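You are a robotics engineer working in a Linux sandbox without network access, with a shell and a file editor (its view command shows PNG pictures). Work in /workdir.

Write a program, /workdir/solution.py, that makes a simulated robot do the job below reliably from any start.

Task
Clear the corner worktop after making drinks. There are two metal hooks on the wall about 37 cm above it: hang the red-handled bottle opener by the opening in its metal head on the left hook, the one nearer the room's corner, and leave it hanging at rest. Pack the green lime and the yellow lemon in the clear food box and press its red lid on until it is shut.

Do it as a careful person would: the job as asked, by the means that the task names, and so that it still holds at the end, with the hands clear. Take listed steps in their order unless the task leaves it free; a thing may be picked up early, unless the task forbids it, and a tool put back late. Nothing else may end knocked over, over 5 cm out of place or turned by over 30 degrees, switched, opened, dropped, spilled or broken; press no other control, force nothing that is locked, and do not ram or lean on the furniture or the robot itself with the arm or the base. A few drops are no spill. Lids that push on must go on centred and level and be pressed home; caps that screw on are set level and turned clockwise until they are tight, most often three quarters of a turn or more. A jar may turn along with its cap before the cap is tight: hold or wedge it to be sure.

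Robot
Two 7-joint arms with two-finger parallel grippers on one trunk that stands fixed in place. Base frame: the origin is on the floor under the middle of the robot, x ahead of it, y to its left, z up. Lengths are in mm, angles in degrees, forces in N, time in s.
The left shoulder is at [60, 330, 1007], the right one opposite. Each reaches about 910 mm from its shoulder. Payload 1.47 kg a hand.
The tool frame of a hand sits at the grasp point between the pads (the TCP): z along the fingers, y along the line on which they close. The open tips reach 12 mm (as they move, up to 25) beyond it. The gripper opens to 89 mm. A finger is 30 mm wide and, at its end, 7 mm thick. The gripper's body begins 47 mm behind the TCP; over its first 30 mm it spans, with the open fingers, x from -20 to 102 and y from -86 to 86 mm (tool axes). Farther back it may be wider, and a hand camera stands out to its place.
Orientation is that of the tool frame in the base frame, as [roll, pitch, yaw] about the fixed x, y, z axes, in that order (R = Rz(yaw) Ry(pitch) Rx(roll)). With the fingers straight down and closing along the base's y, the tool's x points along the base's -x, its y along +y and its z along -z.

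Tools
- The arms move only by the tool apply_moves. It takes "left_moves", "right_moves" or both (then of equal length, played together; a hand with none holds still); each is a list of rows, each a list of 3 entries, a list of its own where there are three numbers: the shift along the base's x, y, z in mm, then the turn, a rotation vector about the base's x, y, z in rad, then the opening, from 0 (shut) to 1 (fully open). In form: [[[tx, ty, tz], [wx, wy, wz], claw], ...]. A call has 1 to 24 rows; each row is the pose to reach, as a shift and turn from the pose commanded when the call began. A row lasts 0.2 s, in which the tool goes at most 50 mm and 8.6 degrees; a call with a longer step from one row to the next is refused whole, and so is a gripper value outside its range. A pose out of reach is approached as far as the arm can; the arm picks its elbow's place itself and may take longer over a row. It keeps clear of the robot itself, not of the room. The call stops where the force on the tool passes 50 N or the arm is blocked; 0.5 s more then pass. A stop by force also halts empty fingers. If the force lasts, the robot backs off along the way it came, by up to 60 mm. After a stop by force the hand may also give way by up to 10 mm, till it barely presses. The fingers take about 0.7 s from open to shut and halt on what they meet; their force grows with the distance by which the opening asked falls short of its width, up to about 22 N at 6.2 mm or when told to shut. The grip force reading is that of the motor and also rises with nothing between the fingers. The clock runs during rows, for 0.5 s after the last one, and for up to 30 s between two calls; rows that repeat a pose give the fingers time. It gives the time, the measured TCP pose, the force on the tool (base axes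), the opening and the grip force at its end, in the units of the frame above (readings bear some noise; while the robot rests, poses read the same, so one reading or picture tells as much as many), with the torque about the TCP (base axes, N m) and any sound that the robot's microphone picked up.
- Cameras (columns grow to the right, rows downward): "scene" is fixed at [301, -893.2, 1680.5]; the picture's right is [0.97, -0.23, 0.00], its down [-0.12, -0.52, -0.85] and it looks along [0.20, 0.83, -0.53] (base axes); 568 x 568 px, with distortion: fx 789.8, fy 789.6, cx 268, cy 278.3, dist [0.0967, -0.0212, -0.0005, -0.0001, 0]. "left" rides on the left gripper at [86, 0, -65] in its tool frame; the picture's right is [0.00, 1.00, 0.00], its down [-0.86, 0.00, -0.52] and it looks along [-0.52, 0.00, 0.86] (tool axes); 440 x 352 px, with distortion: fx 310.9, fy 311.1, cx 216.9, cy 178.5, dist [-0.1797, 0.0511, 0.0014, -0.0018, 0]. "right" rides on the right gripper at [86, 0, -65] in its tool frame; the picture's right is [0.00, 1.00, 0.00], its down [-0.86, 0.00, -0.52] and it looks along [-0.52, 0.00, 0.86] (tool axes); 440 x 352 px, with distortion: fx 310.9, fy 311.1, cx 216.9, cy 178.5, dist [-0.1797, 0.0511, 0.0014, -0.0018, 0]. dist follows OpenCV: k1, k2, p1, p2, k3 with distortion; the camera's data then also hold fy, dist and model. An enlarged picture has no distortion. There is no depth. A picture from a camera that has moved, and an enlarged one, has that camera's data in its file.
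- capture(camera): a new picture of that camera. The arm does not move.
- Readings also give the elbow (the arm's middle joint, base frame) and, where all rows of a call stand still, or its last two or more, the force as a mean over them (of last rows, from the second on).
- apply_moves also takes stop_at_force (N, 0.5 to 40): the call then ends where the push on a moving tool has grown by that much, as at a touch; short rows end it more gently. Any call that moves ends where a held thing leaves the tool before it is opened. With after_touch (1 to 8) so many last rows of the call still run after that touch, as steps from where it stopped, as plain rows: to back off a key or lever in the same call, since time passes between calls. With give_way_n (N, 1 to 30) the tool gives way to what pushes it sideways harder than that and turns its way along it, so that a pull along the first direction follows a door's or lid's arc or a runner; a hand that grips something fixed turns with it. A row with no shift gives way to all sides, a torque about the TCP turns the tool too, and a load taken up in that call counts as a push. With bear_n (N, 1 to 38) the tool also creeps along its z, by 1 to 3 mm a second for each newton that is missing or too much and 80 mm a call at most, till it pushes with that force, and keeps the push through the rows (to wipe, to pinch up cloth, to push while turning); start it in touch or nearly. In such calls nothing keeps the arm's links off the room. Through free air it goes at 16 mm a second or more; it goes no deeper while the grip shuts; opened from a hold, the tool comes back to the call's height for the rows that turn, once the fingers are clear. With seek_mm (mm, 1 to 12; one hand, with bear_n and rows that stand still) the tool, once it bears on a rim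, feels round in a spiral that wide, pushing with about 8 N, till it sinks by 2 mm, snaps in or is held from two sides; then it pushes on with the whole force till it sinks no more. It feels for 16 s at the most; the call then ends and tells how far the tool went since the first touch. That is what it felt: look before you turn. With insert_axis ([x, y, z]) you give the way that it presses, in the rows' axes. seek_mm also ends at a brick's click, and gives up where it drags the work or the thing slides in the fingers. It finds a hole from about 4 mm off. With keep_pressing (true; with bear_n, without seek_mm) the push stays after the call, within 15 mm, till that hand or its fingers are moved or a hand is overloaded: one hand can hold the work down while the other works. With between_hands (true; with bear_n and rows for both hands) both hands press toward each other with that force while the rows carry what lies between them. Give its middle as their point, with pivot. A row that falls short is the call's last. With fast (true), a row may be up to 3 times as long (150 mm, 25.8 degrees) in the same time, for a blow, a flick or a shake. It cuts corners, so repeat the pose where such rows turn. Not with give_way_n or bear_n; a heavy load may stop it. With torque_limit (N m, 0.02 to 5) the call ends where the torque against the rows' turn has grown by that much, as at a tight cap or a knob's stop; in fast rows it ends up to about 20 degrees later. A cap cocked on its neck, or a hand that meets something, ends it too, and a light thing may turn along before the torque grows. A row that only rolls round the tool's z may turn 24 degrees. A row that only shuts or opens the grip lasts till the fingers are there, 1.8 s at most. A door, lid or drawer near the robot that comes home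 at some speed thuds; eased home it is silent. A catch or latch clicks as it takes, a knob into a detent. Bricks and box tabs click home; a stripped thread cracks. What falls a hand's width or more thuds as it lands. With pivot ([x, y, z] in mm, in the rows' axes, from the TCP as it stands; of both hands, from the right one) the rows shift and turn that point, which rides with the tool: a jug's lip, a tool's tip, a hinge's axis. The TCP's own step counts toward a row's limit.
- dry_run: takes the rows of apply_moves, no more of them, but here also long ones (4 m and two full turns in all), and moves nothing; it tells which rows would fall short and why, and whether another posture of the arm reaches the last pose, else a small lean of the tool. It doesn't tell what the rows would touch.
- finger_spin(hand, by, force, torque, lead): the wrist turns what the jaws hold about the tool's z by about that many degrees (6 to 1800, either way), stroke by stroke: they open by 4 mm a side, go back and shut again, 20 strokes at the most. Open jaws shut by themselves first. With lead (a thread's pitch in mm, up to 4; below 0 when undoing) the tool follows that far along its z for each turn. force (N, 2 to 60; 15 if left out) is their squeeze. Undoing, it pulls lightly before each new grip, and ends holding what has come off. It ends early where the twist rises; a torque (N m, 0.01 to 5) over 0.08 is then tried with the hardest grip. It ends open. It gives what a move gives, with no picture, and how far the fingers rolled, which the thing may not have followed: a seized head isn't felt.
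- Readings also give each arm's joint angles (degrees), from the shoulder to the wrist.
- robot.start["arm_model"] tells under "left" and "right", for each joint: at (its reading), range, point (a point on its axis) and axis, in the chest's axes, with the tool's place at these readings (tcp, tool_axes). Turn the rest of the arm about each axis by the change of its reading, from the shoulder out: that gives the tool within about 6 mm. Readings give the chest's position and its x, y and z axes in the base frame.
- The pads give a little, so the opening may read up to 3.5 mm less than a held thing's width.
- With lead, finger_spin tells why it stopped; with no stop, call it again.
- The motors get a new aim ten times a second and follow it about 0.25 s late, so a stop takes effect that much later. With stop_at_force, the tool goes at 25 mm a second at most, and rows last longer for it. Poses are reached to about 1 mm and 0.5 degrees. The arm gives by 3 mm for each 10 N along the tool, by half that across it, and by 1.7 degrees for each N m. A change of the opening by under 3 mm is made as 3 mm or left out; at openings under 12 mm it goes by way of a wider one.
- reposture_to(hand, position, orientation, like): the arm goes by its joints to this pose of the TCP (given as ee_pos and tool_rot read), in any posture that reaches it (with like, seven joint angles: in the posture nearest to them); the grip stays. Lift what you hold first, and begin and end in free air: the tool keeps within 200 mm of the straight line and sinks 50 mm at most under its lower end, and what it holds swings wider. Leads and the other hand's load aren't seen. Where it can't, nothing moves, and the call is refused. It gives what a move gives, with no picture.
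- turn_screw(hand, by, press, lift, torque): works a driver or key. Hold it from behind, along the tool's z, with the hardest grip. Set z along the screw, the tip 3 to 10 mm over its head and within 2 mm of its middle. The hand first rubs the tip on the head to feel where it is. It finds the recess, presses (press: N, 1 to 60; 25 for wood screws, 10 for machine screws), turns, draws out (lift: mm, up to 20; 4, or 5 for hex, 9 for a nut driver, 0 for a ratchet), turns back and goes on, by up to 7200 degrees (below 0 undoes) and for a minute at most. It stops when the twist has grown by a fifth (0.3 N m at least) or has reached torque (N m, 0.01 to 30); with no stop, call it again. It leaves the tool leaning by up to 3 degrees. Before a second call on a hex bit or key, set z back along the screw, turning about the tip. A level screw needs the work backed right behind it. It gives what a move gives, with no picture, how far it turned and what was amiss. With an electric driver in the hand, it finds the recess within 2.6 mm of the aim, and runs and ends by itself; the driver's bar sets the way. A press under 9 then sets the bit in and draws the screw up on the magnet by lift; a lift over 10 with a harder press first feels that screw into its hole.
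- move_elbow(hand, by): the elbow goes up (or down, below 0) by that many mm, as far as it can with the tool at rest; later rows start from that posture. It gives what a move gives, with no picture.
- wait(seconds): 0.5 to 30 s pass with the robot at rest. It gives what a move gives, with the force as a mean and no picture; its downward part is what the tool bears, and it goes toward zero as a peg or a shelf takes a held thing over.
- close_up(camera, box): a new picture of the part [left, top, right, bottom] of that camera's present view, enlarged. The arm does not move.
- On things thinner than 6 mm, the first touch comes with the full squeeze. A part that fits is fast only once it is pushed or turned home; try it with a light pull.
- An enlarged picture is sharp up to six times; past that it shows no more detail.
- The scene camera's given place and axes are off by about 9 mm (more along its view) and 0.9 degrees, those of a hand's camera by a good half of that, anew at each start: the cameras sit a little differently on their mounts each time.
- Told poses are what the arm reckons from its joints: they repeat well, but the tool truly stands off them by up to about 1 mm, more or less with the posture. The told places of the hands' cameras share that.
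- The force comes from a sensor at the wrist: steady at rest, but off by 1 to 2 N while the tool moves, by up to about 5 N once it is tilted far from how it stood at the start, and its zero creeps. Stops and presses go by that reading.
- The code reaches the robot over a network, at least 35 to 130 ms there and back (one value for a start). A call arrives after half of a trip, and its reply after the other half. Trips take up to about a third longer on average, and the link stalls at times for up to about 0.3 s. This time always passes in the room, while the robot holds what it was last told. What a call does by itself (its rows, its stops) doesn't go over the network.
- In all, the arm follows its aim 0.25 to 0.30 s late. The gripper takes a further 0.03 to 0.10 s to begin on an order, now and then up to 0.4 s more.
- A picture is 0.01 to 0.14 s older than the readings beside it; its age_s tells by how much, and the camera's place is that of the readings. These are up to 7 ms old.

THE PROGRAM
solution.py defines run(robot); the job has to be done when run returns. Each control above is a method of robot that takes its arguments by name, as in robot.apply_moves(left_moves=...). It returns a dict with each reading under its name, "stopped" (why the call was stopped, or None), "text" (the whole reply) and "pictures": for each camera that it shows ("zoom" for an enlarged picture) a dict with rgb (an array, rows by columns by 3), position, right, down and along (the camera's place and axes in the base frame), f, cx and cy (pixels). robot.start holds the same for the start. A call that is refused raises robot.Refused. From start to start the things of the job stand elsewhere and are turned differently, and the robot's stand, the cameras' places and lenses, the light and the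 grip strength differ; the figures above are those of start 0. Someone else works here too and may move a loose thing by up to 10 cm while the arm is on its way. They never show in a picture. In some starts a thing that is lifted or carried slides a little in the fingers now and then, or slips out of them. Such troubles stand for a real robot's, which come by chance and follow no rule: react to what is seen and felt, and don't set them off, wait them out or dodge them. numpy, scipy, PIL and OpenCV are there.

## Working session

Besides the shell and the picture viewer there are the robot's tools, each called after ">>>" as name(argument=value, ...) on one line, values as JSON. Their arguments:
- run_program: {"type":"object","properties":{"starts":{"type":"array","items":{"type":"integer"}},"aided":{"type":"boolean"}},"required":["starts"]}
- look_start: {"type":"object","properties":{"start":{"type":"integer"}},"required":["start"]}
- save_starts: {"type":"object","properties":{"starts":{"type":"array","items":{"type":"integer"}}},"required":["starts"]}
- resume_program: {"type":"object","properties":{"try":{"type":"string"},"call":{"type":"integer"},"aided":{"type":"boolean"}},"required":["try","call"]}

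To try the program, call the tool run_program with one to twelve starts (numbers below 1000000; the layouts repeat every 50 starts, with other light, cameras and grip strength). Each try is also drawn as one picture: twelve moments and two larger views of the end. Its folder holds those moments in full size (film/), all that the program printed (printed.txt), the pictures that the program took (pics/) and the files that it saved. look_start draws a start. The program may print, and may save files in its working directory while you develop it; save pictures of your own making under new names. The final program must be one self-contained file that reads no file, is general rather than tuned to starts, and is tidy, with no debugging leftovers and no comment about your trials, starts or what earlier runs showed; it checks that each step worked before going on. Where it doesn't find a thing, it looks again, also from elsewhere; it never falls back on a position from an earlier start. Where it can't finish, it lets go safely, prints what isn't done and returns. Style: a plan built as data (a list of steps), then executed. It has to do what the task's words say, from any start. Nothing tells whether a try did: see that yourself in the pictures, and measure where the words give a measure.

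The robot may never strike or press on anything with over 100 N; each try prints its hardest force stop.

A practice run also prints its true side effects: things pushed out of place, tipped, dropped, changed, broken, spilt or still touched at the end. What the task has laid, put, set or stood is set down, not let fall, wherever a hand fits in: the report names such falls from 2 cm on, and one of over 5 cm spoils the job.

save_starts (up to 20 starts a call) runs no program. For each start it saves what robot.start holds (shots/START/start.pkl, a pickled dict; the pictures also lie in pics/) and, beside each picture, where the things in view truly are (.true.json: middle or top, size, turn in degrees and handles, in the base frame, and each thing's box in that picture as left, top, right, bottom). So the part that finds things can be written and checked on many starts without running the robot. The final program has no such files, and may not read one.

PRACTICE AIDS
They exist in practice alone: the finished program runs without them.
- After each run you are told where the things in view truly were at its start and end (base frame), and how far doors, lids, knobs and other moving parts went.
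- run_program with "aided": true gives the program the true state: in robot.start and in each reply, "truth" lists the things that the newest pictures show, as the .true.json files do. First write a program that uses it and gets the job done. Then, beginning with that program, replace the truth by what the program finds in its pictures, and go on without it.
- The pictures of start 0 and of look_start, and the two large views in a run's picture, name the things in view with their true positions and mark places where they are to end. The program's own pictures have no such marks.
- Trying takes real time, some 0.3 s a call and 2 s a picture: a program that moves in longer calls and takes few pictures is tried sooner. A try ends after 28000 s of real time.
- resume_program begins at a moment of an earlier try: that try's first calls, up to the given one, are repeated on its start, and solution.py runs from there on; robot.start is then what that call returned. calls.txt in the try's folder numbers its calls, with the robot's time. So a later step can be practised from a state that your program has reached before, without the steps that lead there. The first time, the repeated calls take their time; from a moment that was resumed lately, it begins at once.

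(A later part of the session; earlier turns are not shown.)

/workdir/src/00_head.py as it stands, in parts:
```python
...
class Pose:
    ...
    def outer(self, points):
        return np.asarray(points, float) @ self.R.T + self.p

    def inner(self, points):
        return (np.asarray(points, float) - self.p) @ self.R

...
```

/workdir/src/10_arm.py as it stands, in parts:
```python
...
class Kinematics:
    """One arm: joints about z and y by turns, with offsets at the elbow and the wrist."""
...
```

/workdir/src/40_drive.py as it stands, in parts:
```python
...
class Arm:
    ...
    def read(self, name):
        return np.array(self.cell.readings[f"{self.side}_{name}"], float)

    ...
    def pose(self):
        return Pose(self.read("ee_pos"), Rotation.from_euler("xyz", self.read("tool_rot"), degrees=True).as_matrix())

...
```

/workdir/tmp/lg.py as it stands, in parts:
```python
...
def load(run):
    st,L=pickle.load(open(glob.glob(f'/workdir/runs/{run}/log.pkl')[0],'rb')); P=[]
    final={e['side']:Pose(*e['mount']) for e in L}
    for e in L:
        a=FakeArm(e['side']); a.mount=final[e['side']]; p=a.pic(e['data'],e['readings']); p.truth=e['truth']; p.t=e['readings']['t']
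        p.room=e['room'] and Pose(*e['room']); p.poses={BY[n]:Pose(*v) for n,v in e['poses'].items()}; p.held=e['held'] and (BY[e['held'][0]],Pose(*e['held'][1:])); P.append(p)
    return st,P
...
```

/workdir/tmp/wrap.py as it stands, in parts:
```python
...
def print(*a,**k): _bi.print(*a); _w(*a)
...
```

```bash
cd /workdir; D=$(ls -d tries/061*734* 2>/dev/null || ls -d */061*734*); echo $D; cat $D/printed.txt; sed -n 165,185p $D/calls.txt | cut -c1-220; cat tmp/pv.py; ls $D/film
```

```text
runs/061_start734
Setback: the bottle opener slipped out of the hand.
Setback: the lid slipped out of the hand.
Setback: the lid is nowhere to be seen.
Setback: the lid is nowhere to be seen.
Setback: the lid is nowhere to be seen.
Setback: the lid is nowhere to be seen.
Setback: the lid is nowhere to be seen.
Setback: the lid is nowhere to be seen.
Setback: the lid is nowhere to be seen.
Setback: the lid is nowhere to be seen.
Not done: put the lid on.
Not done: press the lid shut.
Not done: put the food box back.
Not done: leave the lid shut.
165 296.7 s apply_moves
166 299.4 s apply_moves
167 302.1 s apply_moves
168 302.6 s capture
169 306.4 s apply_moves
170 306.9 s capture
171 308.2 s apply_moves
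172 312.7 s apply_moves
173 313.8 s apply_moves
174 314.9 s apply_moves
175 316.5 s apply_moves
176 318.0 s apply_moves
177 320.5 s apply_moves
178 322.7 s apply_moves
179 324.5 s apply_moves
180 326.3 s apply_moves
181 326.9 s capture
182 328.7 s apply_moves
183 329.2 s capture
184 331.6 s apply_moves
185 332.1 s capture
import sys,glob,cv2,numpy as np
r=glob.glob('/workdir/runs/'+sys.argv[1])[0]
F=sorted(glob.glob(r+'/pics/*_left.png')+glob.glob(r+'/pics/*_right.png'),key=lambda f:int(f.split('/')[-1].split('_')[0]))
F=eval('F['+sys.argv[2]+']'); tiles=[]
for f in F:
    t=cv2.resize(np.uint8(255*(cv2.imread(f)/255.)**0.75),(264,211)); cv2.putText(t,f.split('/')[-1],(3,14),0,0.5,(0,255,255)); tiles.append(t)
while len(tiles)%5: tiles.append(np.zeros_like(tiles[0]))
cv2.imwrite('/workdir/tmp/'+sys.argv[3],np.vstack([np.hstack(tiles[i:i+5]) for i in range(0,len(tiles),5)]))
00_0s.png
01_23s.png
02_48s.png
03_76s.png
04_99s.png
05_125s.png
06_159s.png
07_197s.png
08_245s.png
09_323s.png
10_400s.png
11_493s.png
```

```bash
cd /workdir/tmp; export OMP_NUM_THREADS=1; python pv.py '061*730' '8:33' m2.png; cat ../src/40_drive.py; ls ../runs/061_start734 ; ls ../runs/061_start734/pics | sed -n 40,75p | tr '\n' ' '
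```

```text
# ---------------------------------------------------------------- moving the arms

HOP = np.radians([28, 28, 28, 28, 35, 35, 50])     # how far the joints go in one call
NO_LOAD = np.zeros((0, 4))
DETOUR = 1.5            # what a way by the joints costs more than a straight one


class Arm:
    """One arm with its hand: readings, planned joint moves and straight tool moves."""

    def __init__(self, cell, side):
        self.cell, self.side = cell, side
        self.kin = Kinematics(cell.robot.start, side)
        self.mount = CAMERA_MOUNT
        self.rest = self.q
        self.shunned = []           # postures that the arm would not take
        self.aim = self.width       # the opening last asked for
        self.held = None            # the thing in the hand,
        self.in_hand = None         # and its pose in the tool frame

    def read(self, name):
        return np.array(self.cell.readings[f"{self.side}_{name}"], float)

    @property
    def pose(self):
        return Pose(self.read("ee_pos"), Rotation.from_euler("xyz", self.read("tool_rot"), degrees=True).as_matrix())

    @property
    def q(self):
        return np.radians(self.read("joint angles"))

    @property
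    def width(self):
        return float(self.read("width"))

    @property
    def resting(self):
        return np.abs(self.q - self.rest).max() < 0.2

    @property
    def other(self):
        return self.cell.arms[SIDES[self.side == "left"]]

    def balls(self, q):
        centres, radii = self.kin.body(q[None], hand_balls(self.width))
        return np.column_stack([centres[0], radii])

    def space(self, care=1.0):
        return Space(self, self.width, moved(self.in_hand, self.held.balls) if self.held else NO_LOAD, care)

    def can_follow(self, poses):
        """Whether the arm, as it stands now, gets through the poses in straight lines."""
        return self.space(0.5).follow(self.q[None], [self.pose] + poses, self.q)[1][0] < np.inf

    def call(self, name, **arguments):
        """Call the robot and see that the load is still there. Gives the reason if the call was stopped."""
        stopped = self.cell.call(name, **arguments)["stopped"]
        if self.held and (self.width < self.held.width / 2 or "left the tool" in (stopped or "")):
            thing, self.held = self.held, None
            self.cell.lose(thing, self.pose @ self.in_hand)
            self.cell.slips += 1
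            raise Setback(f"the {thing.name} slipped out of the hand")
        return stopped

    def rows(self, poses, **options):
        claw, here = float(np.clip(self.aim / FULL_OPENING, 0, 1)), self.pose
        moves = [[(pose.p - here.p).round(2).tolist(), turn_vector(pose.R @ here.R.T).round(5).tolist(), claw]
                 for pose in poses]
        return self.call("apply_moves", **{f"{self.side}_moves": moves}, **options)

    def grip(self, opening):
        self.aim = opening
        self.rows([self.pose] * 3)

    def glide(self, goal, step=32.0, force=None):
        """Go straight to the goal, by that many mm a row. With a force, a touch ends it; tells if one did."""
        options = {"stop_at_force": force} if force else {}
        while True:
            before, poses = self.pose, self.pose.steps(goal, step, 0.12 if step > 20 else 0.08)
            stopped = self.rows(poses[:24], **options)
            if stopped and "left the tool" in stopped:      # a loss that the opening has already given away
                continue
            if stopped and "as was asked" not in stopped:
                raise Setback(f"the {self.side} hand was stopped: {stopped}")
            if stopped or len(poses) <= 24 and np.all(np.less(self.pose.gap(goal), (5, 0.1))):
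                return bool(stopped)
            if np.all(np.less(self.pose.gap(before), (3, 0.05))):
                raise Setback(f"the {self.side} hand does not reach that far")

    def feel(self, goal, force, step=3.0):
        """Go slowly toward the goal till a touch lasts. Tells how many mm were left to go."""
        for _ in range(5):
            before = self.pose
            if not self.glide(goal, step, force) or before.gap(self.pose)[0] < 1:
                break
        return self.pose.gap(goal)[0]

    def retreat(self, poses, step=12.0):
        """Back out through the poses, with or without the load."""
        try:
            for pose in poses:
                self.glide(pose, step)
        except Setback:
            self.glide(poses[-1], step)
            raise

    def alike(self, a, b, within):
        """Whether two postures put the arm in the same place, within that many mm."""
        return np.linalg.norm(self.balls(a)[9:, :3] - self.balls(b)[9:, :3], axis=1).max() < within

    def glides_to(self, q):
        """Whether a straight move is free and leads about to this posture."""
        goal, space = self.kin.pose(q), self.space(0.5)
        end = space.follow(self.q[None], [self.pose, goal], self.q)[0][0]
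        return self.alike(end, q, 30) and space.straight_cost(self.q, [goal]) < np.inf

    def hop(self, q):
        """Go to a posture nearby. Tells whether the arm took that posture."""
        goal = self.kin.pose(q)
        if q[5] < BENT_BACK and self.glides_to(q):
            self.glide(goal)
            return self.alike(self.q, q, 45)
        rest = about(2, -goal.yaw) @ goal.R
        angles = np.degrees([np.arctan2(-rest[1, 2], rest[1, 1]), np.arctan2(-rest[2, 0], rest[0, 0]), goal.yaw])
        try:
            stopped = self.call("reposture_to", hand=self.side, position=goal.p.tolist(),
                                orientation=angles.tolist(), like=np.degrees(q).tolist())
        except self.cell.robot.Refused:
            return False
        if stopped:
            raise Setback(f"the {self.side} arm was stopped on its way: {stopped}")
        return self.alike(self.q, q, 35)

    def travel(self, goal):
        """Go to a posture by a planned way through free air. Tells whether the arm got there."""
        for _ in range(4):
            path = self.space().route(self.q, goal, self.cell.rng)
            if path is None:
                return False
            stops = []
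            for a, b in zip(path, path[1:]):
                stops += list(np.linspace(a, b, int((np.abs(b - a) / HOP).max()) + 2)[1:])
            missed = next((q for q in stops if not self.hop(q)), None)
            if missed is None:
                return True
            if np.linalg.norm(missed - self.q) > 0.25:
                self.shunned.append(missed)
            if np.linalg.norm(missed - goal) < 0.25:
                return False
        return False

    def withdraw(self):
        if not self.resting and not self.travel(self.rest):
            raise Setback(f"the {self.side} arm finds no way back to its rest")

    def move(self, ways):
        """Go to the start of the best of some ways, given as (cost, poses), straight if that is free.

        Gives that way's poses, which the arm can then follow in straight lines.
        """
        self.other.withdraw()
        for _ in range(4):
            space = self.space()
            cheap = sorted(ways, key=lambda way: way[0])[:8]
            cost, poses = min(((cost + space.straight_cost(self.q, poses), poses) for cost, poses in cheap),
                              key=lambda way: way[0], default=(np.inf, None))
            _, round_about, posture = space.best_way(ways, self.q, cost - DETOUR * (2 if self.held else 1))
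            if round_about:
                if self.travel(posture):
                    if self.can_follow(round_about):
                        return round_about
                    self.shunned.append(posture)
            elif cost < np.inf:
                for pose in self.pose.steps(poses[0], 300, 1.3):
                    if space.straight_cost(self.q, poses) == np.inf:
                        break
                    self.glide(pose)
                else:
                    return poses
        raise Setback(f"the {self.side} arm finds no free way")
calls.txt
film
film.png
pics
printed.txt
solution.py
118_left.png 119_left.json 119_left.png 120_left.json 120_left.png 135_right.json 135_right.png 138_right.json 138_right.png 147_right.json 147_right.png 150_right.json 150_right.png 159_right.json 159_right.png 172_left.json 172_left.png 176_left.json 176_left.png 179_left.json 179_left.png 188_left.json 188_left.png 190_left.json 190_left.png 200_left.json 200_left.png 204_left.json 204_left.png 207_left.json 207_left.png 219_left.json 219_left.png 221_left.json 221_left.png 223_left.json 
```

View /workdir/runs/061_start734/film/09_323s.png

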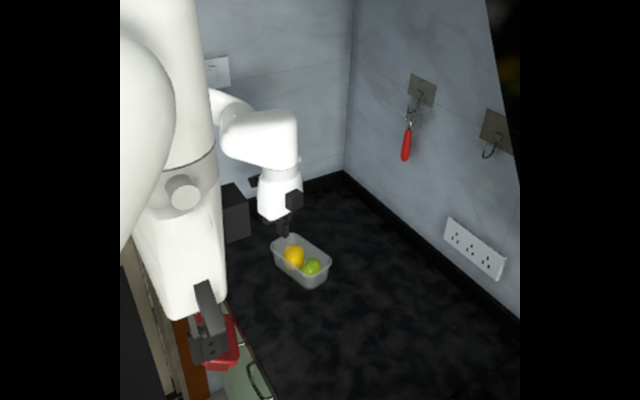

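```bash
cd /workdir; cat > solution.py <<'E'
def run(robot):
    s = robot.start
    print({k: s[k] for k in ("t", "left_ee_pos", "left_tool_rot", "left_width", "stopped")})
    for k in range(2):
        r = robot.capture(camera="scene")
        print(r["t"], [(x.get("name"), x.get("middle")) for x in r.get("truth", [])])
    robot.capture(camera="left")
E
```

```text
(no output)
```

>>> resume_program(try="061_start734", call=177, aided=true)

```text
start 734: the program crashed; ended at 321 s after 1 calls; force stops 0; side effects: food box/cap is still touched; picture: runs/062_start734/film.png
truly, at the start (base frame, mm): bottle opener middle [768.0, 361.0, 812.0], turned 60.0 degrees; left corner hook top [853.0, 158.0, 1172.0], turned -90.0 degrees; lime middle [389.0, 308.0, 823.0], turned -176.0 degrees; food box middle [555.0, 153.0, 830.0], turned -72.0 degrees; lemon middle [639.0, -68.0, 828.0], turned -93.0 degrees; light switch middle [455.0, 440.0, 1236.0], turned to 6.0 degrees (shut -6.0, open 6.0)
truly, at the end (base frame, mm): bottle opener middle [855.0, 159.0, 1109.0], turned 18.0 degrees; left corner hook top [853.0, 158.0, 1172.0], turned -90.0 degrees; lime middle [562.0, 126.0, 827.0], turned 24.0 degrees; food box middle [549.0, 154.0, 830.0], turned -76.0 degrees; lemon middle [541.0, 174.0, 832.0], turned 64.0 degrees; lid middle [469.0, 9.0, 919.0], turned 52.0 degrees
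truly, parts that move: light switch turns from -6 (shut) to 6 (open) degrees: 6 at the start, 6 to 6 on the way, 6 at the end; left pan cupboard door turns from 0 (shut) to 88 (open) degrees: 0 at the start, 0 to 0 on the way, 0 at the end
{'t': 320.5, 'left_ee_pos': [508.7, -8.3, 949.9], 'left_tool_rot': [179.0, -1.8, 52.4], 'left_width': 11.9, 'stopped': None}
Traceback (most recent call last):
  File "solution.py", line 6, in run
    print(r["t"], [(x.get("name"), x.get("middle")) for x in r.get("truth", [])])
          ~^^^^^
KeyError: 't'
```

View /workdir/tmp/m2.png

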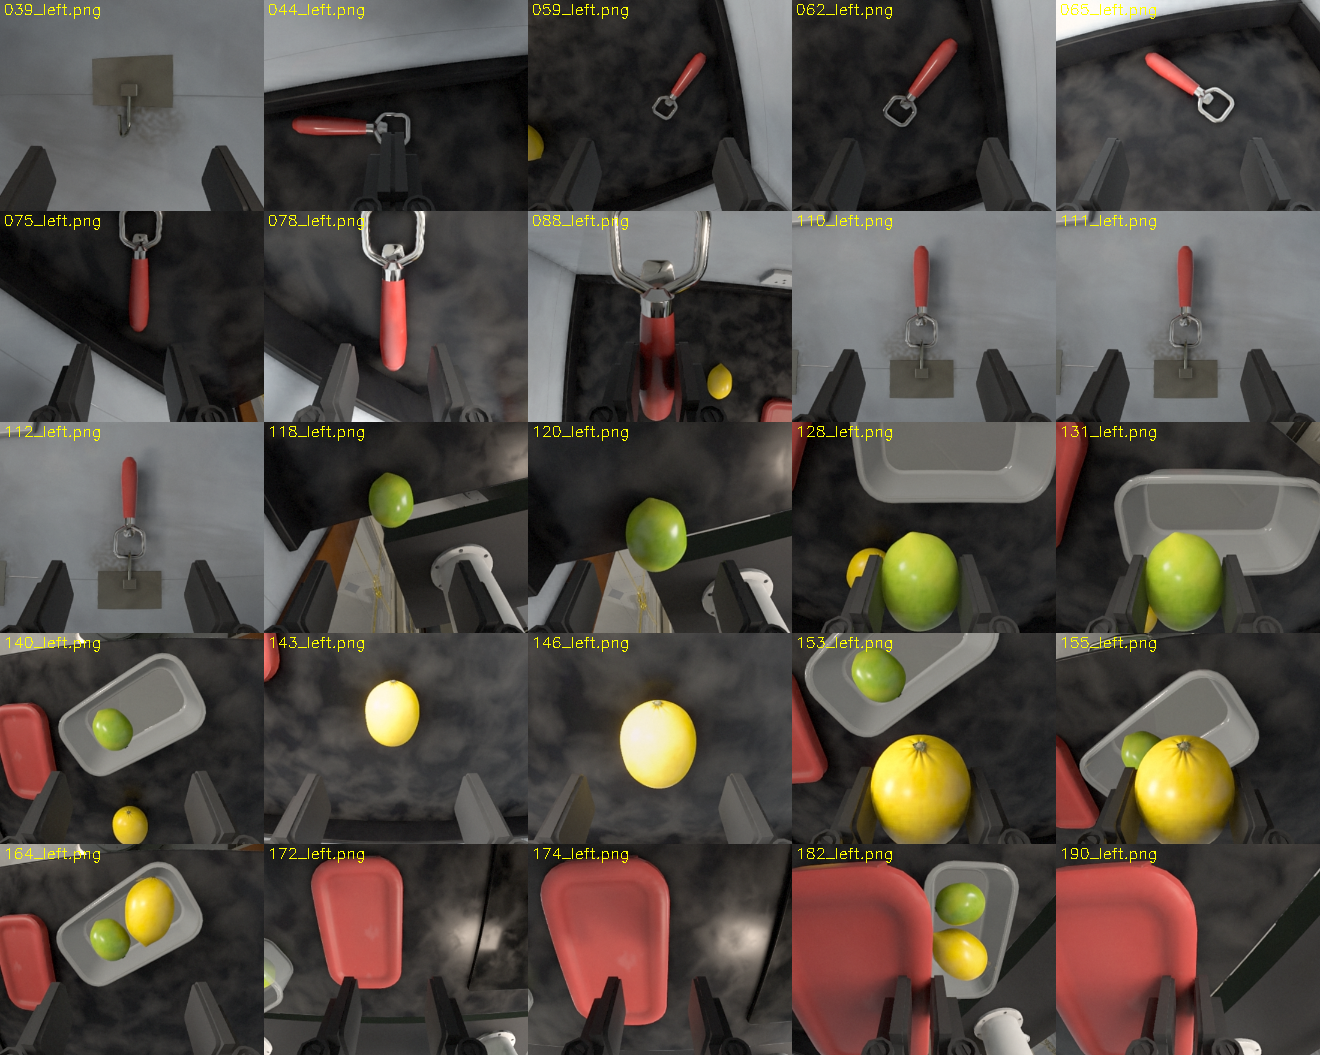

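```bash
cd /workdir; cp old/final_2.py solution.py; cat src/20_room.py | head -120; cat src/30_plan.py
```

```text
# ---------------------------------------------------------------- the kitchen

# The room's frame has its origin on the worktop in the corner, x into the back wall, y into the side wall.
WORKTOP_HEIGHT = 800.0
WORKTOP_DEPTH = 538.0
UPSTAND_HEIGHT = 44.0
BACK_WALL = -5.0
FAR = 3000.0
FURNITURE = [
    ((BACK_WALL, -FAR, -FAR), (FAR, FAR, FAR)),             # back wall
    ((-560, -1, -FAR), (FAR, FAR, FAR)),                    # side wall
    ((-16, -FAR, 0), (FAR, FAR, UPSTAND_HEIGHT)),           # upstands
    ((-WORKTOP_DEPTH, -13, 0), (FAR, FAR, UPSTAND_HEIGHT)),
    ((-645, -19, -FAR), (-545, FAR, FAR)),                  # door frame
    ((-FAR, 70, -FAR), (-600, FAR, FAR)),                   # sliding door
    ((-500, -20, 385), (-365, FAR, 490)),                   # light switch
    ((-14, -625, 70), (FAR, -440, 165)),                    # sockets
    ((-375, -FAR, 748), (FAR, FAR, FAR)),                   # wall cupboards
    ((-440, -FAR, 0), (FAR, -770, 70)),                     # hob
    ((-41, -700, 368), (FAR, -100, 420)),                   # the strip of wall with the hooks
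]
CLUTTER_HEIGHT = 70.0
WORKTOP = ((-WORKTOP_DEPTH - 30, -FAR, -FAR), (FAR, FAR, CLUTTER_HEIGHT))   # with what may stand on it unseen
HOOD_SIDE = -668.0
HOOD_FACE = (np.array([-60.0, 0, 250]), unit([-0.86, 0, -0.51]))
ROBOT_STAND = [((-250, -480, 0), (215, 480, 745)), ((-260, -130, 0), (40, 130, 2000)),
               ((-160, -130, 1520), (0, 130, 2000))]


def furniture_distance(points):
    """Distance from points in the room's frame to the nearest fixed thing, the worktop apart."""
    hood = np.maximum.reduce([points[..., 1] - HOOD_SIDE, (points - HOOD_FACE[0]) @ HOOD_FACE[1],
                              HOOD_FACE[0][2] - points[..., 2], -375 - points[..., 0]])
    return np.minimum.reduce([hood] + [box_distance(points, *box) for box in FURNITURE])


# ---------------------------------------------------------------- motion planning

LINK_MARGIN = 8.0
BENT_BACK = -0.35       # with its wrist bent back beyond this, the arm does not always take the posture asked for
GOOD_POSTURE = 0.5      # the cost of a posture so good that no better one is looked for


class Space:
    """The free space of one arm, with a given opening and load, while the other arm rests.

    Ways are planned with full care; less of it uses up the margins that the plan has left.
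    """

    def __init__(self, arm, opening, load, care=1.0):
        self.kin, self.shunned, self.room, self.care = arm.kin, arm.shunned, arm.cell.room, care
        self.other_arm = arm.other.balls(arm.other.rest)
        self.tall = [(thing, pose) for thing, pose in arm.cell.poses.items()
                     if pose.outer(thing.parts[0].cloud)[:, 2].max() > WORKTOP_HEIGHT + CLUTTER_HEIGHT + 5]
        self.tool = np.vstack([hand_balls(opening), load])
        self.loaded = len(load) > 0
        links = arm.kin.ball_link
        self.margin = np.concatenate([np.where(links > 0, LINK_MARGIN * (2 * care - 1), -50), np.zeros(len(self.tool))])
        rank = np.concatenate([links, np.full(len(self.tool), 7)])
        bulky = np.concatenate([arm.kin.balls, self.tool])[:, 3] > 8
        self.pairs = np.nonzero((rank[:, None] - rank[None] >= 3) & bulky[:, None])
        self.moving = (rank >= 2) & bulky

    def obstacle_distance(self, points):
        local = self.room.inner(points)
        return np.minimum.reduce([furniture_distance(local), box_distance(local, *WORKTOP)]
                                 + [thing.distance(pose.inner(points)) for thing, pose in self.tall])

    def tool_clearance(self, poses):
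        points = np.array([pose.outer(self.tool[:, :3]) for pose in poses])
        return (self.obstacle_distance(points) - self.tool[:, 3]).min()

    def clearances(self, q):
        """For postures (n, 7): the room left round the links, and round the tool."""
        centres, radii = self.kin.body(q, self.tool)
        d = self.obstacle_distance(centres) - radii - self.margin
        c, r = centres[:, self.moving], radii[self.moving]
        stand = np.minimum.reduce([box_distance(c, *box) for box in ROBOT_STAND]) - r
        o = self.other_arm[:, :3]
        square = (c ** 2).sum(axis=2)[..., None] + (o ** 2).sum(axis=1) - 2 * c @ o.T
        other = (np.sqrt(np.maximum(square, 0)) - self.other_arm[:, 3]).min(axis=2) - r - 20
        i, j = self.pairs
        own = np.linalg.norm(centres[:, i] - centres[:, j], axis=2) - radii[i] - radii[j]
        n = len(self.kin.balls)
        body = np.minimum.reduce([d[:, :n].min(axis=1), stand.min(axis=1), other.min(axis=1), own.min(axis=1) - 8])
        if self.loaded:
            d[:, -1] = np.minimum(d[:, -1], self.room.inner(centres[:, -1])[:, 0] + WORKTOP_DEPTH - 30)
        for posture in self.shunned:
            body = np.minimum(body, 300 * (np.linalg.norm(q - posture, axis=1) - 0.2))
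        return body, d[:, n:].min(axis=1)

    def clearance(self, q):
        return np.minimum(*self.clearances(q))

    def follow(self, q, poses, near):
        """Carry postures straight through the poses: where they end, and what each way costs."""
        room, agility = self.clearances(q)[0], self.kin.agility(q)
        for a, b in zip(poses, poses[1:]):
            for pose in a.steps(b, 30, 0.15):
                q, reached = self.kin.track(q, pose)
                usable = reached & (self.kin.slack(q) > np.radians(5) * self.care)
                room = np.minimum(room, np.where(usable, self.clearances(q)[0], -FAR))
                agility = np.minimum(agility, self.kin.agility(q))
                if room.max() < 0:
                    return q, np.full(len(q), np.inf)
        usable = (room > 0) & (agility > 0.035 * self.care)
        return q, np.where(usable, self.posture_cost(q, room, agility, near), np.inf)

    def straight_cost(self, q, poses):
        """What it costs to go from a posture through the poses in straight lines."""
        start = self.kin.pose(q)
        ends = min(self.tool_clearance([start]), self.tool_clearance(poses[:1]))
        if self.tool_clearance(start.steps(poses[0], 20, 0.1)) < min(ends - 3, 10):
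            return np.inf
        return self.follow(q[None], [start] + poses, q)[1][0]

    def best_posture(self, poses, near):
        """The best posture at the first pose from which the others follow in straight lines: (cost, posture)."""
        q = self.kin.postures(poses[-1])
        if not len(q) or self.tool_clearance(poses[:1]) < 3:
            return np.inf, None
        room = self.clearances(q)[0]
        cost = np.where(room > 0, self.posture_cost(q, room, self.kin.agility(q), near), np.inf)
        q, cost = self.follow(q[np.argsort(cost)[:16]], poses[::-1], near)
        return cost.min(), q[cost.argmin()]

    def best_way(self, ways, near, limit=np.inf):
        """Of ways given as (cost, poses), the one that suits the arm best: (cost, poses, first posture)."""
        best = (limit, None, None)
        for cost, poses in sorted(ways, key=lambda way: way[0]):
            if cost + GOOD_POSTURE >= best[0]:
                break
            more, q = self.best_posture(poses, near)
            if cost + more < best[0]:
                best = (cost + more, poses, q)
        return best

    def posture_cost(self, q, room, agility, near):
        return (3 * np.maximum(1 - room / 45, 0) ** 2 + 3 * np.maximum(1 - agility / 0.2, 0) ** 2
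                + np.maximum(1 - self.kin.slack(q) / 0.45, 0) ** 2
                + 0.08 * np.abs(q - near) @ [1, 1, 1, 1, 1, 1, 0.5] + 0.5 * self.kin.swivel(q) ** 2
                + 2 * np.maximum(BENT_BACK - q[:, 5], 0)
                + np.maximum(np.abs(q[:, [0, 2, 4, 5]]) - [1.6, 1.4, 1.5, 2.1], 0).sum(axis=1))

    def route(self, start, goal, rng):
        """A list of postures from start to goal with free straight joint moves between them, or None."""
        ends = np.array([start, goal])
        end_room = self.clearance(ends)
        for margin, tries in ((30, 150), (15, 400), (5, 800)):
            def free(a, b):
                q = np.linspace(a, b, int(np.abs(b - a).max() / 0.035) + 2)
                away = np.linalg.norm(q[:, None] - ends, axis=2)
                need = np.minimum(margin, (end_room - 1.5 + 25 * away).min(axis=1))
                return all((self.clearance(q[part]) >= need[part]).all() for part in (np.s_[::-5], np.s_[:]))

            path = [start, goal] if free(start, goal) else self.grow_trees(start, goal, free, tries, rng)
            if path:
                return self.straighten(path, free, rng)
        return None

    def grow_trees(self, start, goal, free, tries, rng):
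        trees = [[[start]], [[goal]]]

        def reach(tree, target, limit):
            branch = min(tree, key=lambda nodes: np.linalg.norm(nodes[-1] - target))
            gap = target - branch[-1]
            node = branch[-1] + gap * min(1, limit / max(np.linalg.norm(gap), 1e-9))
            if free(branch[-1], node):
                tree.append(branch + [node])
                return tree[-1]

        for k in range(tries):
            sample = start + rng.random() * (goal - start) + rng.normal(size=7) * rng.uniform(0.1, 0.9)
            grown = reach(trees[k % 2], np.clip(sample, self.kin.low + 0.1, self.kin.high - 0.1), 0.6)
            joined = grown and reach(trees[1 - k % 2], grown[-1], np.inf)
            if joined:
                path = grown + joined[-2::-1]
                return path[::-1] if k % 2 else path
            if grown:
                reach(trees[1 - k % 2], grown[-1], 0.6)
        return None

    @staticmethod
    def straighten(path, free, rng):
        for _ in range(30 if len(path) > 2 else 0):
            i, j = np.sort(rng.choice(len(path) - 1, 2, replace=False))
            a, b = (path[k] + rng.random() * (path[k + 1] - path[k]) for k in (i, j))
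            if free(a, b):
                path = path[:i + 1] + [a, b] + path[j + 1:]
        lean = [path[0]]
        while len(path) > 1:
            j = next(j for j in range(len(path) - 1, 0, -1) if j == 1 or free(path[0], path[j]))
            path = path[j:]
            lean.append(path[0])
        return lean
```

```bash
cd /workdir; cat tmp/wrap.py; ls runs | wc -l; ls runs/*/log.pkl | wc -l; grep -l "lid slipped" runs/*/printed.txt | wc -l; grep -c "lid slipped" runs/*/printed.txt | grep -v ":0" | tr '\n' ' ' | sed 's/runs\///g; s/\/printed.txt//g'
```

```text
# ================================================================ development wrapper
import pickle as _pk, time as _tm, traceback as _tb
np.set_printoptions(precision=1,suppress=True,linewidth=170)
_LOG=[]; _TRUE={}; _T0=_tm.time(); _STATES=[]; _TRACE=[]; _N=[0]
import re as _re, builtins as _bi
_F=open('dev.txt','w')
def _w(*a): _F.write(_re.sub(r'(?<=\S) +',' ',' '.join(map(str,a))).replace('[ ','[')+'\n'); _F.flush()
def print(*a,**k): _bi.print(*a); _w(*a)
def _p(c,*a): _w('%6.1f'%c.readings['t'],*a)
_call=Cell.call
def _call2(s,name,**kw):
    _N[0]+=1; was={x:a.q for x,a in s.arms.items()}
    try: rep=_call(s,name,**kw)
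    except s.robot.Refused as e: _p(s,'   REFUSED',name,str(e)[:150]); raise
    for x,a in s.arms.items():
        if x+'_moves' in kw or kw.get('hand')==x:
            _TRACE.append((_N[0],name,x,was[x],a.q,kw.get('like'),rep.get('stopped'),s.readings['t'],a.width,'stop_at_force' in kw))
            if s.room:
                cen,r=a.kin.body(a.q[None],hand_balls(a.width)); n=len(a.kin.balls); d=(furniture_distance(s.room.inner(cen[0]))-r)[4:n]
                if d.min()<5 or 'blocked' in (rep.get('stopped') or ''): _p(s,'   near %.0f'%d.min(),x,'ball',d.argmin()+4,np.degrees(a.q).round())
    if name=='capture':
        _TRUE.clear(); _TRUE.update({t['name']:t for t in rep.get('truth') or []})
        a=s.arms[kw['camera']]
        _LOG.append(dict(data=rep['pictures'][a.side],side=a.side,readings={k:v for k,v in s.readings.items() if k not in('pictures','truth','arm_model')},truth=dict(_TRUE),
            mount=(a.mount.p,a.mount.R),room=s.room and (s.room.p,s.room.R),poses={t.name:(p.p,p.R) for t,p in s.poses.items()},held=a.held and (a.held.name,a.in_hand.p,a.in_hand.R)))
    elif rep.get('heard') or (rep.get('stopped') and 'as much as was asked' not in rep['stopped']): _p(s,'   !',name,rep.get('stopped'),rep.get('heard'))
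    if 'bear_n' in kw:
        a=s.arms['left' if 'left_moves' in kw else 'right']; _p(s,'   bear',kw['bear_n'],a.pose.p,a.read('force'))
    return rep
Cell.call=_call2
def _err(th,pose):
    if th is UPTURNED: th=LID
    t=_TRUE.get(th.name)
    if not t or 'centre' not in t: return ''
    return 'err %s %.0f°'%(pose.p-t['centre'],np.degrees(wrap(pose.yaw-np.radians(t['yaw']),2*np.pi if th is OPENER else np.pi)))
_fit=fit; _last=[]
def fit(*a,**k):
    f=_fit(*a,**k); _last.append(f); del _last[:-3]; return f
_bf=best_fit
def best_fit(*a,**k):
    f=_bf(*a,**k); _last.append(f); _byth[a[1]]=f; return f
_byth={}
_spot=Cell.spot
def _spot2(s,pic,th,*a):
    old=s.poses.get(th); _byth.clear(); ok=_spot(s,pic,th,*a); f=_byth.get(th) or _last[-1]
    quiet=a and a[0]>.72 and (not ok or (old and f.pose.gap(old)[0]<4))
    if not quiet and (ok or not a or a[0]<.6): _p(s,'    #%d'%(len(_LOG)-1),th.name,'seen' if ok else 'NOT SEEN','%.2f/%.2f'%(f.support,f.seen),f.pose.p,'moved %.0f'%f.pose.gap(old)[0] if old else '',_err(th,f.pose))
    return ok
Cell.spot=_spot2
_insp=Cell.inspect
def _insp2(s,th,place):
    _insp(s,th,place); th=next((x for x in shapes(th) if x in s.poses),th); f=_byth.get(th) or _last[-1]; q=s.poses.get(th)
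    _p(s,'    #%d'%(len(_LOG)-1),'inspect',th.name,'%.2f'%f.merit,q and (q.p,'tilt %.0f'%np.degrees(np.arccos(min(q.R[2,2],1))),_err(th,q)))
Cell.inspect=_insp2
_look=Cell.look
def _look2(s,arm,*a,**k):
    try: return _look(s,arm,*a,**k)
    finally:
        if arm.held: _p(s,'    #%d'%(len(_LOG)-1),'in hand %.2f'%max(f.support for f in _last[-3:]),arm.in_hand.p,np.degrees(turn_vector(arm.in_hand.R)),'w',arm.width,_err(arm.held,arm.pose@arm.in_hand))
Cell.look=_look2
_cg=choose_grasp
def choose_grasp(c,th,on):
    t=_tm.time(); g=_cg(c,th,on); _p(c,'  grasp',th.name,g and (g.arm.side,(c.poses[th]@g.hold.tool).R[:,2].round(2).tolist(),'k%.0f'%np.degrees(g.hold.twist.yaw),'o%.0f'%g.opening),'%.1fs'%(_tm.time()-t)); return g
_feel=Arm.feel
def _feel2(s,goal,force,*a):
    r=_feel(s,goal,force,*a)
    if r>1.6: _p(s.cell,'   feel left %.1f'%r,s.pose.p-goal.p,s.pose.p,s.read('force'))
    return r
Arm.feel=_feel2
_travel=Arm.travel
def _travel2(s,goal):
    t=s.cell.readings['t']; n=len(s.shunned); r=_travel(s,goal)
    if not r or len(s.shunned)>n or s.held: _p(s.cell,'   travel',s.side,r,'shunned',len(s.shunned)-n,'%.0fs'%(s.cell.readings['t']-t),np.degrees(goal).round())
    return r
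Arm.travel=_travel2
_lg=let_go
def let_go(c,arm,spare):
    th=arm.held; w=arm.width; r=_lg(c,arm,spare)
    _p(c,'   let go',th.name,r,'w %.1f->%.1f'%(w,arm.width),c.poses[th].p,'in box',c.poses[BOX].inner(c.poses[th].p) if BOX in c.poses and th is not OPENER else '',arm.read('force')); return r
_dr=drag
def drag(c,th,pull):
    _p(c,'  DRAG',th.name,pull); return _dr(c,th,pull)
_sd=set_down
def set_down(c,arm):
    _p(c,'  SET DOWN',arm.held.name); return _sd(c,arm)
_mm=measure_mount
def measure_mount(p):
    f=_mm(p); _w('   mount %.2f'%f.support,f.pose.p-CAMERA_MOUNT.p); return f
def _state(c):
    P=lambda p: p and (p.p,p.R)
    return dict(room=P(c.room),hook=P(c.hook),poses={t.name:P(p) for t,p in c.poses.items()},missing={t.name:P(p) for t,p in c.missing.items()},
        arms={s:dict(mount=P(a.mount),rest=a.rest,aim=a.aim) for s,a in c.arms.items()},t=c.readings['t'],n=_N[0],home=P(c.box_home),shut=c.shut)
_co=carry_out
def carry_out(c,step):
    _STATES.append((step.name,_state(c)))
    _p(c,'STEP',step.name,'(real %.0fs, call %d)'%(_tm.time()-_T0,_N[0])); r=_co(c,step)
    if 'corner' in step.name or 'ready' in step.name: _p(c,'   room',c.room.p,'%.2f'%np.degrees(c.room.yaw))
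    if 'hook' in step.name and r: _p(c,'   hook',c.hook.p,c.room.inner(c.hook.p))
    return r
_tried=tried
def tried(action,*a):
    def f(*a):
        try: return action(*a)
        except Exception as e:
            if not isinstance(e,Setback) and type(e).__name__!='Refused': print('BUG',' | '.join('%s:%d'%(x.name,x.lineno) for x in _tb.extract_tb(e.__traceback__)[-5:]),repr(e)[:200])
            raise
    return _tried(f,*a)
_cf=Arm.can_follow
def _cf2(s,poses):
    r=_cf(s,poses)
    if not r: _p(s.cell,'   cannot follow',s.side,np.degrees(s.q).round())
    return r
Arm.can_follow=_cf2
_run=run
def run(robot):
    try: _run(robot)
    except Exception: print(_tb.format_exc())
    finally:
        _pk.dump(({k:v for k,v in robot.start.items()},_LOG),open('log.pkl','wb')); _pk.dump(_TRACE,open('trace.pkl','wb')); _pk.dump(_STATES,open('states.pkl','wb')); print('END real %.0fs'%(_tm.time()-_T0))
219
157
40
026_start1:1 026_start13:1 030_start1:1 030_start5:1 030_start7:2 034_start3:1 034_start36:1 037_start23:1 037_start30:1 038_start43:3 039_start43:1 048_start19:1 049_start138:1 051_start137:1 052_start100:1 052_start101:1 052_start144:1 052_start145:1 052_start189:1 053_start223:1 053_start225:1 055_start2:6 055_start31:1 056_start272:1 056_start293:2 057_start314:1 057_start330:1 057_start334:1 057_start345:1 058_start409:1 058_start413:3 058_start437:1 058_start441:1 059_start502:1 059_start506:1 059_start510:1 059_start512:1 061_start716:1 061_start720:1 061_start734:1 
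```

```bash
cd /workdir; cat src/65_cell.py
```

```text
# ---------------------------------------------------------------- what the robot knows

BOX_FLOOR = 4.0
SETTLING_TIME = 0.4     # seconds for the arm to come to rest before a picture
# How far each thing may have shifted and turned in the hand, along and about its own axes.
HELD = {OPENER: (6, 1, 3, 0.15, 0.12, 0.05), LID: (5, 1, 1.5, 0.05, 0.1, 0.02),
        LIME: (3, 1.5, 3, 0, 0.1, 0.2), LEMON: (3, 1, 3, 0, 0.1, 0.1)}
LOOKOUTS = [(-270, -200), (-270, -520), (-400, -350), (-130, -130), (-130, -450), (-430, -130), (-400, -700)]


def views(target, directions, distances):
    """Ways to poses from which the camera sees a target in the part of its picture that the fingers leave free."""
    aim = (CAMERA_MOUNT @ Pose(np.zeros(3), turn(0.12 * X))).inverse()
    ways = []
    for direction, distance, roll in product(unit(directions), distances, np.arange(12) * np.pi / 6):
        R = axes(direction, np.cross(direction, Z + 0.01 * X)) @ about(2, roll)
        ways.append(((distance - distances[0]) / 200, [Pose(target - distance * direction, R) @ aim]))
    return ways


def shapes(thing):
    """The shapes in which a thing may be found."""
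    return LIDS if thing in LIDS else (thing,)


def lies_flat(thing, pose):
    return abs(pose.p[2] - WORKTOP_HEIGHT - thing.half[2]) < 6 and pose.R[2, 2] > 0.995


class Cell:
    """The robot, and what it has found out about its surroundings."""

    def __init__(self, robot):
        self.robot, self.readings = robot, dict(robot.start)
        self.rng = np.random.default_rng(0)
        self.arms = {side: Arm(self, side) for side in SIDES}
        self.overviews = [Picture(robot.start["pictures"][side], self.arms[side]) for side in SIDES]
        self.room = None
        self.hook = None        # the middle of the hook's plate, with the room's axes
        self.poses = {}         # where each thing was last seen
        self.missing = {}       # where things were last that have to be searched for
        self.tries = Counter()  # how often each hold has been tried, and each thing searched for in vain
        self.set_places = defaultdict(list)     # where things have been set down
        self.slips = 0          # how often something has slipped out of a hand
        self.wariness = 0.0     # how much more room the walls are given since the hand has met them
        self.box_home = None    # where the box stood before it or its lid was dragged
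        self.shut = False       # whether the lid has snapped shut and not popped open since

    @property
    def ready(self):
        """The arms whose cameras have been measured."""
        return [arm for arm in self.arms.values() if arm.mount is not CAMERA_MOUNT]

    def call(self, name, **arguments):
        reply = getattr(self.robot, name)(**arguments)
        self.readings.update(reply)
        heard = reply.get("heard") or ""
        if "snap" in heard or "pop" in heard:
            self.shut = heard.rfind("snap") > heard.rfind("pop")
        return reply

    def lose(self, thing, pose):
        self.poses.pop(thing, None)
        self.missing[shapes(thing)[0]] = pose

    def in_box(self, point):
        return BOX in self.poses and bool((np.abs(self.poses[BOX].inner(point)) < (70, 35, 25)).all())

    def laid(self, thing, pose):
        """The pose in which a thing lies flat at this place."""
        floor = WORKTOP_HEIGHT + BOX_FLOOR * (thing not in (BOX, *LIDS) and self.in_box(pose.p))
        return thing.lying(level([*pose.p[:2], floor + thing.half[2]], pose.yaw))

    def clearances(self, balls, ignore=()):
        """The room between balls and the walls, and between them and the loose things."""
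        points, radii = balls[..., :3], balls[..., 3]
        local = self.room.inner(points)
        walls = np.minimum(furniture_distance(local), local[..., 2] + 6) - radii
        loose = [thing.distance(pose.inner(points)) - radii
                 for thing, pose in self.poses.items() if thing not in ignore]
        return walls.min(), np.min(loose, initial=FAR)

    def look(self, arm):
        """Take a picture, and measure in it how the load sits in the hand."""
        time.sleep(SETTLING_TIME)
        arm.call("capture", camera=arm.side)
        picture = Picture(self.readings["pictures"][arm.side], arm)
        if thing := arm.held:
            found = max((fit([picture], thing.parts, arm.pose @ arm.in_hand, HELD[thing], reach, thing.roughness)
                         for reach in (4, 9, 16)), key=lambda f: f.support)
            if found.support > 0.4:
                arm.in_hand = arm.pose.inverse() @ found.pose
            elif thing not in FRUIT:
                raise Setback(f"the {thing.name} does not sit in the hand as it should")
            picture.hide(thing.parts, arm.pose @ arm.in_hand)
        return picture

    def spot(self, picture, thing, least=SURE):
        """Look for a thing in a picture and note where it is. Tells whether it was seen."""
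        last = self.poses.get(thing)
        if last and not lies_flat(thing, last):
            found = fit([picture], thing.parts, last, np.divide(LOOSE, 4), 8, thing.roughness)
        else:
            guesses = [*filter(None, [last, search(picture, thing, self.room).pose])]
            fits = {shape: flat_fit([picture], shape, [self.laid(shape, guess) for guess in guesses], 8)
                    for shape in shapes(thing)}
            found = fits[thing]
            if any(other.merit > max(found.merit + 0.05, 0.85) for other in fits.values()):
                return False
        if found.merit < least:
            return False
        self.poses[thing] = found.pose
        if last and thing not in (OPENER, LID) and found.pose.R[:, 0] @ last.R[:, 0] < 0:
            self.poses[thing] = found.pose @ level(np.zeros(3), np.pi)
        return True

    def survey(self, picture, but):
        """Note anew where the things lie that a picture happens to show."""
        for thing, pose in list(self.poses.items()):
            if thing is not but and lies_flat(thing, pose):
                self.spot(picture, thing, 0.75)

    def look_from(self, ways_for, target):
        """Take a picture with the arm that is at work or else the nearer one, whichever gets to one of its ways."""
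        arms = sorted(self.ready, key=lambda arm: (arm.resting, np.linalg.norm(arm.kin.shoulder - target)))
        for arm in arms:
            try:
                arm.move(ways_for(arm))
                if arm.width < 60:
                    arm.grip(70)
                return self.look(arm)
            except Setback:
                if arm is arms[-1]:
                    raise

    def look_down(self, target, distances=(330, 400), unlike=None):
        """Take a picture of a place on the worktop, if need be from another side than an earlier one."""
        def ways_for(arm):
            outward = unit((target - arm.kin.shoulder) * [1, 1, 0])
            slants = [(0.3, 0), (0.7, 0)] + [(0, 0), (0.6, -1.1), (0.6, 1.1), (1.2, -0.3), (1.2, 0.3)] * bool(unlike)
            directions = [unit(slope * about(2, swing) @ outward - Z) for slope, swing in slants]
            novel = [d for d in directions if not unlike or d @ unit(target - unlike.camera.p) < 0.91]
            return views(target, novel, distances)

        return self.look_from(ways_for, target)

    def inspect(self, thing, place):
        """Look at a place from two sides, and note the thing if it is there, be it flat or leaning."""
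        first = self.look_down(place, (260, 330, 400))
        pictures = [first, self.look_down(place, (260, 330, 400), first)]
        fits = [(flat_fit(pictures, shape, [self.laid(shape, search(picture, shape, self.room).pose)
                                            for picture in pictures], 8), shape, 0) for shape in shapes(thing)]
        if thing is not BOX and max(found.merit for found, _, _ in fits) < 0.9:
            fits += [(search_aloft(pictures, shape, self.room, self.rng), shape, 0.12) for shape in shapes(thing)]
        if sure := [entry for entry in fits if entry[0].merit > SURE]:
            found, shape, _ = max(sure, key=lambda entry: entry[0].merit - entry[2])
            self.poses[shape] = found.pose

    def find(self, thing):
        """Unless it is known where a thing is, look for it: first where it last was, then all over the worktop.

        Gives the shape in which it was found.
        """
        targets = [self.room.outer([x, y, 20]) for x, y in LOOKOUTS]
        if thing in self.missing:
            x, y, _ = self.room.inner(self.missing[thing].p)
            targets.insert(0, self.room.outer([min(x, -100), min(y, -100), 20]))
        while not (known := [shape for shape in shapes(thing) if shape in self.poses]):
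            if not targets or self.tries[thing] > 2:
                self.tries[thing] += 1
                raise Setback(f"the {thing.name} is nowhere to be seen")
            picture = self.look_down(targets.pop(0))
            self.survey(picture, thing)
            found, shape = max(((search(picture, shape, self.room), shape) for shape in shapes(thing)),
                               key=lambda entry: entry[0].merit)
            if found.merit > 0.92:
                self.spot(picture, shape)
            elif found.merit > 0.2:
                self.inspect(thing, found.pose.p)
        return known[0]
```

```bash
cd /workdir/tmp; export OMP_NUM_THREADS=1; cat > drops.py <<'E'
import sys,glob,pickle,re,os,numpy as np
sys.path.insert(0,'/workdir/old'); import final_2 as S
np.set_printoptions(precision=0,suppress=True,linewidth=170)
for r in sorted(glob.glob('/workdir/runs/*')):
    if not os.path.exists(r+'/trace.pkl') or 'lid slipped' not in open(r+'/printed.txt').read(): continue
    try:
        start,L=pickle.load(open(r+'/log.pkl','rb')); T=pickle.load(open(r+'/trace.pkl','rb'))
    except Exception as e: print(r,e); continue
    kin={s:S.Kinematics(start,s) for s in ('left','right')}
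    for k in range(1,len(T)):
        a,b=T[k-1],T[k]
        if len(b)<9 or not(9<a[8]<16 and b[8]<5 and a[2]==b[2]): continue
        t=b[7]
        bef=[l for l in L if l['readings']['t']<t and 'lid' in l['truth']]
        aft=[l for l in L if l['readings']['t']>t and 'lid' in l['truth']]
        if not bef or 'lemon' not in bef[-1]['poses']: continue
        p0,p1=kin[b[2]].pose(b[3]),kin[b[2]].pose(b[4])
        # side of the lid in the hand
        g=[x for x in T[:k] if x[2]==b[2]]; j=len(g)-1
        while j>0 and 9<g[j-1][8]<16: j-=1
        pg=kin[b[2]].pose(g[j][4]); lid0=[l for l in bef if l['readings']['t']<g[j][7]]
        if not lid0: continue
        c=pg.inner(np.array(lid0[-1]['truth']['lid']['centre'],float))
        if not aft: print(os.path.basename(r),'never seen again'); continue
        e=np.array(aft[0]['truth']['lid']['centre'],float)
        sg=np.sign(c[1]); out=[]
        for p in (p0,p1):
            m=p.outer(c); free=p.R[:,1]*sg; d=e-m
            out.append('h %3.0f free %4.0f along %4.0f'%(m[2]-800,d@free,d@p.R[:,0]))
        print(os.path.basename(r),b[1][:5],' | '.join(out),'moved %3.0f'%np.linalg.norm(p1.p-p0.p),'end z %.0f'%(e[2]-800))
E
python drops.py
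```

```text
034_start3 never seen again
034_start36 apply h  65 free  -58 along   -1 | h  62 free  -58 along   -2 moved   2 end z 41
037_start23 apply h  68 free   -2 along    3 | h  66 free   -2 along    4 moved   2 end z 66
037_start30 never seen again
038_start43 apply h  13 free   -0 along    4 | h  83 free   -0 along    0 moved  70 end z 13
038_start43 apply h 119 free  -80 along  120 | h 141 free   -1 along  -34 moved 157 end z 38
038_start43 apply h  13 free  -30 along   -1 | h  97 free  -30 along    4 moved  84 end z 13
039_start43 apply h  94 free   22 along   14 | h  93 free   22 along   16 moved   2 end z 39
048_start19 apply h  97 free  107 along  -36 | h 120 free  -52 along  -22 moved 147 end z 42
049_start138 repos h 122 free   63 along  -46 | h 131 free   87 along  -10 moved  49 end z 13
051_start137 apply h  13 free   36 along    6 | h  97 free   36 along    0 moved  84 end z 13
052_start100 apply h  13 free   57 along   -3 | h  97 free   58 along   -7 moved  84 end z 13
052_start101 apply h  98 free  249 along  -91 | h 140 free  -18 along  -40 moved 269 end z 50
052_start144 apply h  97 free  102 along  -13 | h 119 free  -51 along  -18 moved 140 end z 38
052_start145 apply h  98 free  109 along  -18 | h 126 free  -68 along  -33 moved 190 end z 38
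052_start189 apply h  70 free  -26 along    0 | h  70 free   11 along   -1 moved  37 end z 63
053_start223 apply h  66 free    5 along    2 | h  67 free    4 along    2 moved   1 end z 61
053_start225 apply h 119 free   83 along   -8 | h 141 free   50 along    3 moved 101 end z 13
055_start2 apply h  70 free  -48 along    1 | h  70 free   11 along   -0 moved  59 end z 65
055_start2 apply h 150 free   94 along   -2 | h 141 free   -3 along    0 moved  77 end z 49
055_start2 repos h 187 free  186 along  -51 | h 190 free  184 along  -49 moved   3 end z 13
055_start31 apply h 142 free  -22 along    1 | h  92 free   21 along    1 moved  55 end z 40
056_start272 apply h  13 free   -6 along    6 | h  96 free   -7 along    2 moved  83 end z 13
056_start293 apply h  97 free  224 along   70 | h 111 free  113 along  -11 moved 120 end z 8
056_start293 apply h  75 free  -27 along    4 | h  75 free    5 along    3 moved  32 end z 63
057_start314 apply h  96 free  155 along   74 | h 127 free   -7 along   48 moved 191 end z 52
057_start330 apply h  98 free  253 along   51 | h 141 free   54 along    7 moved 246 end z 13
057_start334 apply h  97 free  120 along  -42 | h 113 free   13 along   -1 moved 131 end z 13
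057_start345 apply h  97 free   80 along   -2 | h 113 free  -20 along   -4 moved 104 end z 13
```

```bash
cd /workdir/tmp; cmp ../solution.py ../old/final_2.py && echo restored; grep -l states.pkl *.py; f=$(grep -l states.pkl *.py | grep -v wrap | xargs ls -t | head -1); echo == $f; cat $f; cat build.sh; nproc
```

```text
restored
ev10.py
res.py
wrap.py
== ev10.py
"""ev10.py THING N: which grasps there are for a fruit that lies at a wall."""
from lg import *
from multiprocessing import Pool
class FakeRobot:
    pass
def cell_of(run,pat):
    global Picture
    st,L=pickle.load(open(f'/workdir/runs/{run}/log.pkl','rb')); S=pickle.load(open(f'/workdir/runs/{run}/states.pkl','rb'))
    name,s=next(x for x in S if pat in x[0]); r=FakeRobot(); r.start=st; c=Cell(r); Q=lambda p: p and Pose(*p)
    c.room,c.hook=Q(s['room'])@Pose(-3.6*Y),Q(s['hook']); c.poses={BY[n]:Q(p) for n,p in s['poses'].items()}
    c.readings.update(L[10]['readings'])
    for x,a in c.arms.items():
        d=s['arms'][x]; a.rest,a.aim=d['rest'],d['aim']; a.mount=Q(d['mount'])
    return c
def job(k):
    rng=np.random.default_rng(k); th=BY[sys.argv[1]]; run=RUNS[k%len(RUNS)]
    c=cell_of(run,'pack the '+th.name)
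    for _ in range(100):
        side=rng.random()<0.5; gap=rng.uniform(0,GAP); d=rng.uniform(-0.5,0.5) if PAR else rng.uniform(-1.57,1.57)
        ext=np.hypot(th.half[0]*np.sin(d),th.half[1]*np.cos(d))
        x,y,yaw=(rng.uniform(-500,-60),-11-ext-gap,d) if side else (-16-ext-gap,rng.uniform(-660,-60),d+np.pi/2)
        pose=c.room@level([x,y,th.half[2]],yaw)
        if c.clearances(moved(pose,th.balls),[th])[1]>10: break
    c.poses[th]=pose; t=time.time()
    g=choose_grasp(c,th,partial(packing_ways,c,th)); kind='pack'
    if not g: g=choose_grasp(c,th,partial(setting_ways,c,th)); kind='set'
    return '%s %s xy %.0f %.0f gap %.0f d %.0f: '%(run[4:],'side' if side else 'back',x,y,gap,np.degrees(d))+('NONE' if not g else '%s %s cost %.1f open %.0f crowd %.1f z %s'%(kind,g.arm.side,g.hold.cost,g.opening,hold_crowding(c,th,g.hold,g.opening),g.hold.tool.R[:,2].round(2)))
RUNS=[r.split('/')[-1] for p in ('04[89]*','05[23]*') for r in sorted(glob.glob('/workdir/runs/'+p))]
if __name__=='__main__':
    GAP=float(sys.argv[3]); PAR=int(sys.argv[4])
    for l in Pool(2).map(job,range(int(sys.argv[2]))): print(l)
#!/bin/bash
# build.sh [extra files]: the program, with development wrappers if named
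cd /workdir; cat src/*.py "$@" > solution.py; python -c "import ast;ast.parse(open('solution.py').read())"
2
```

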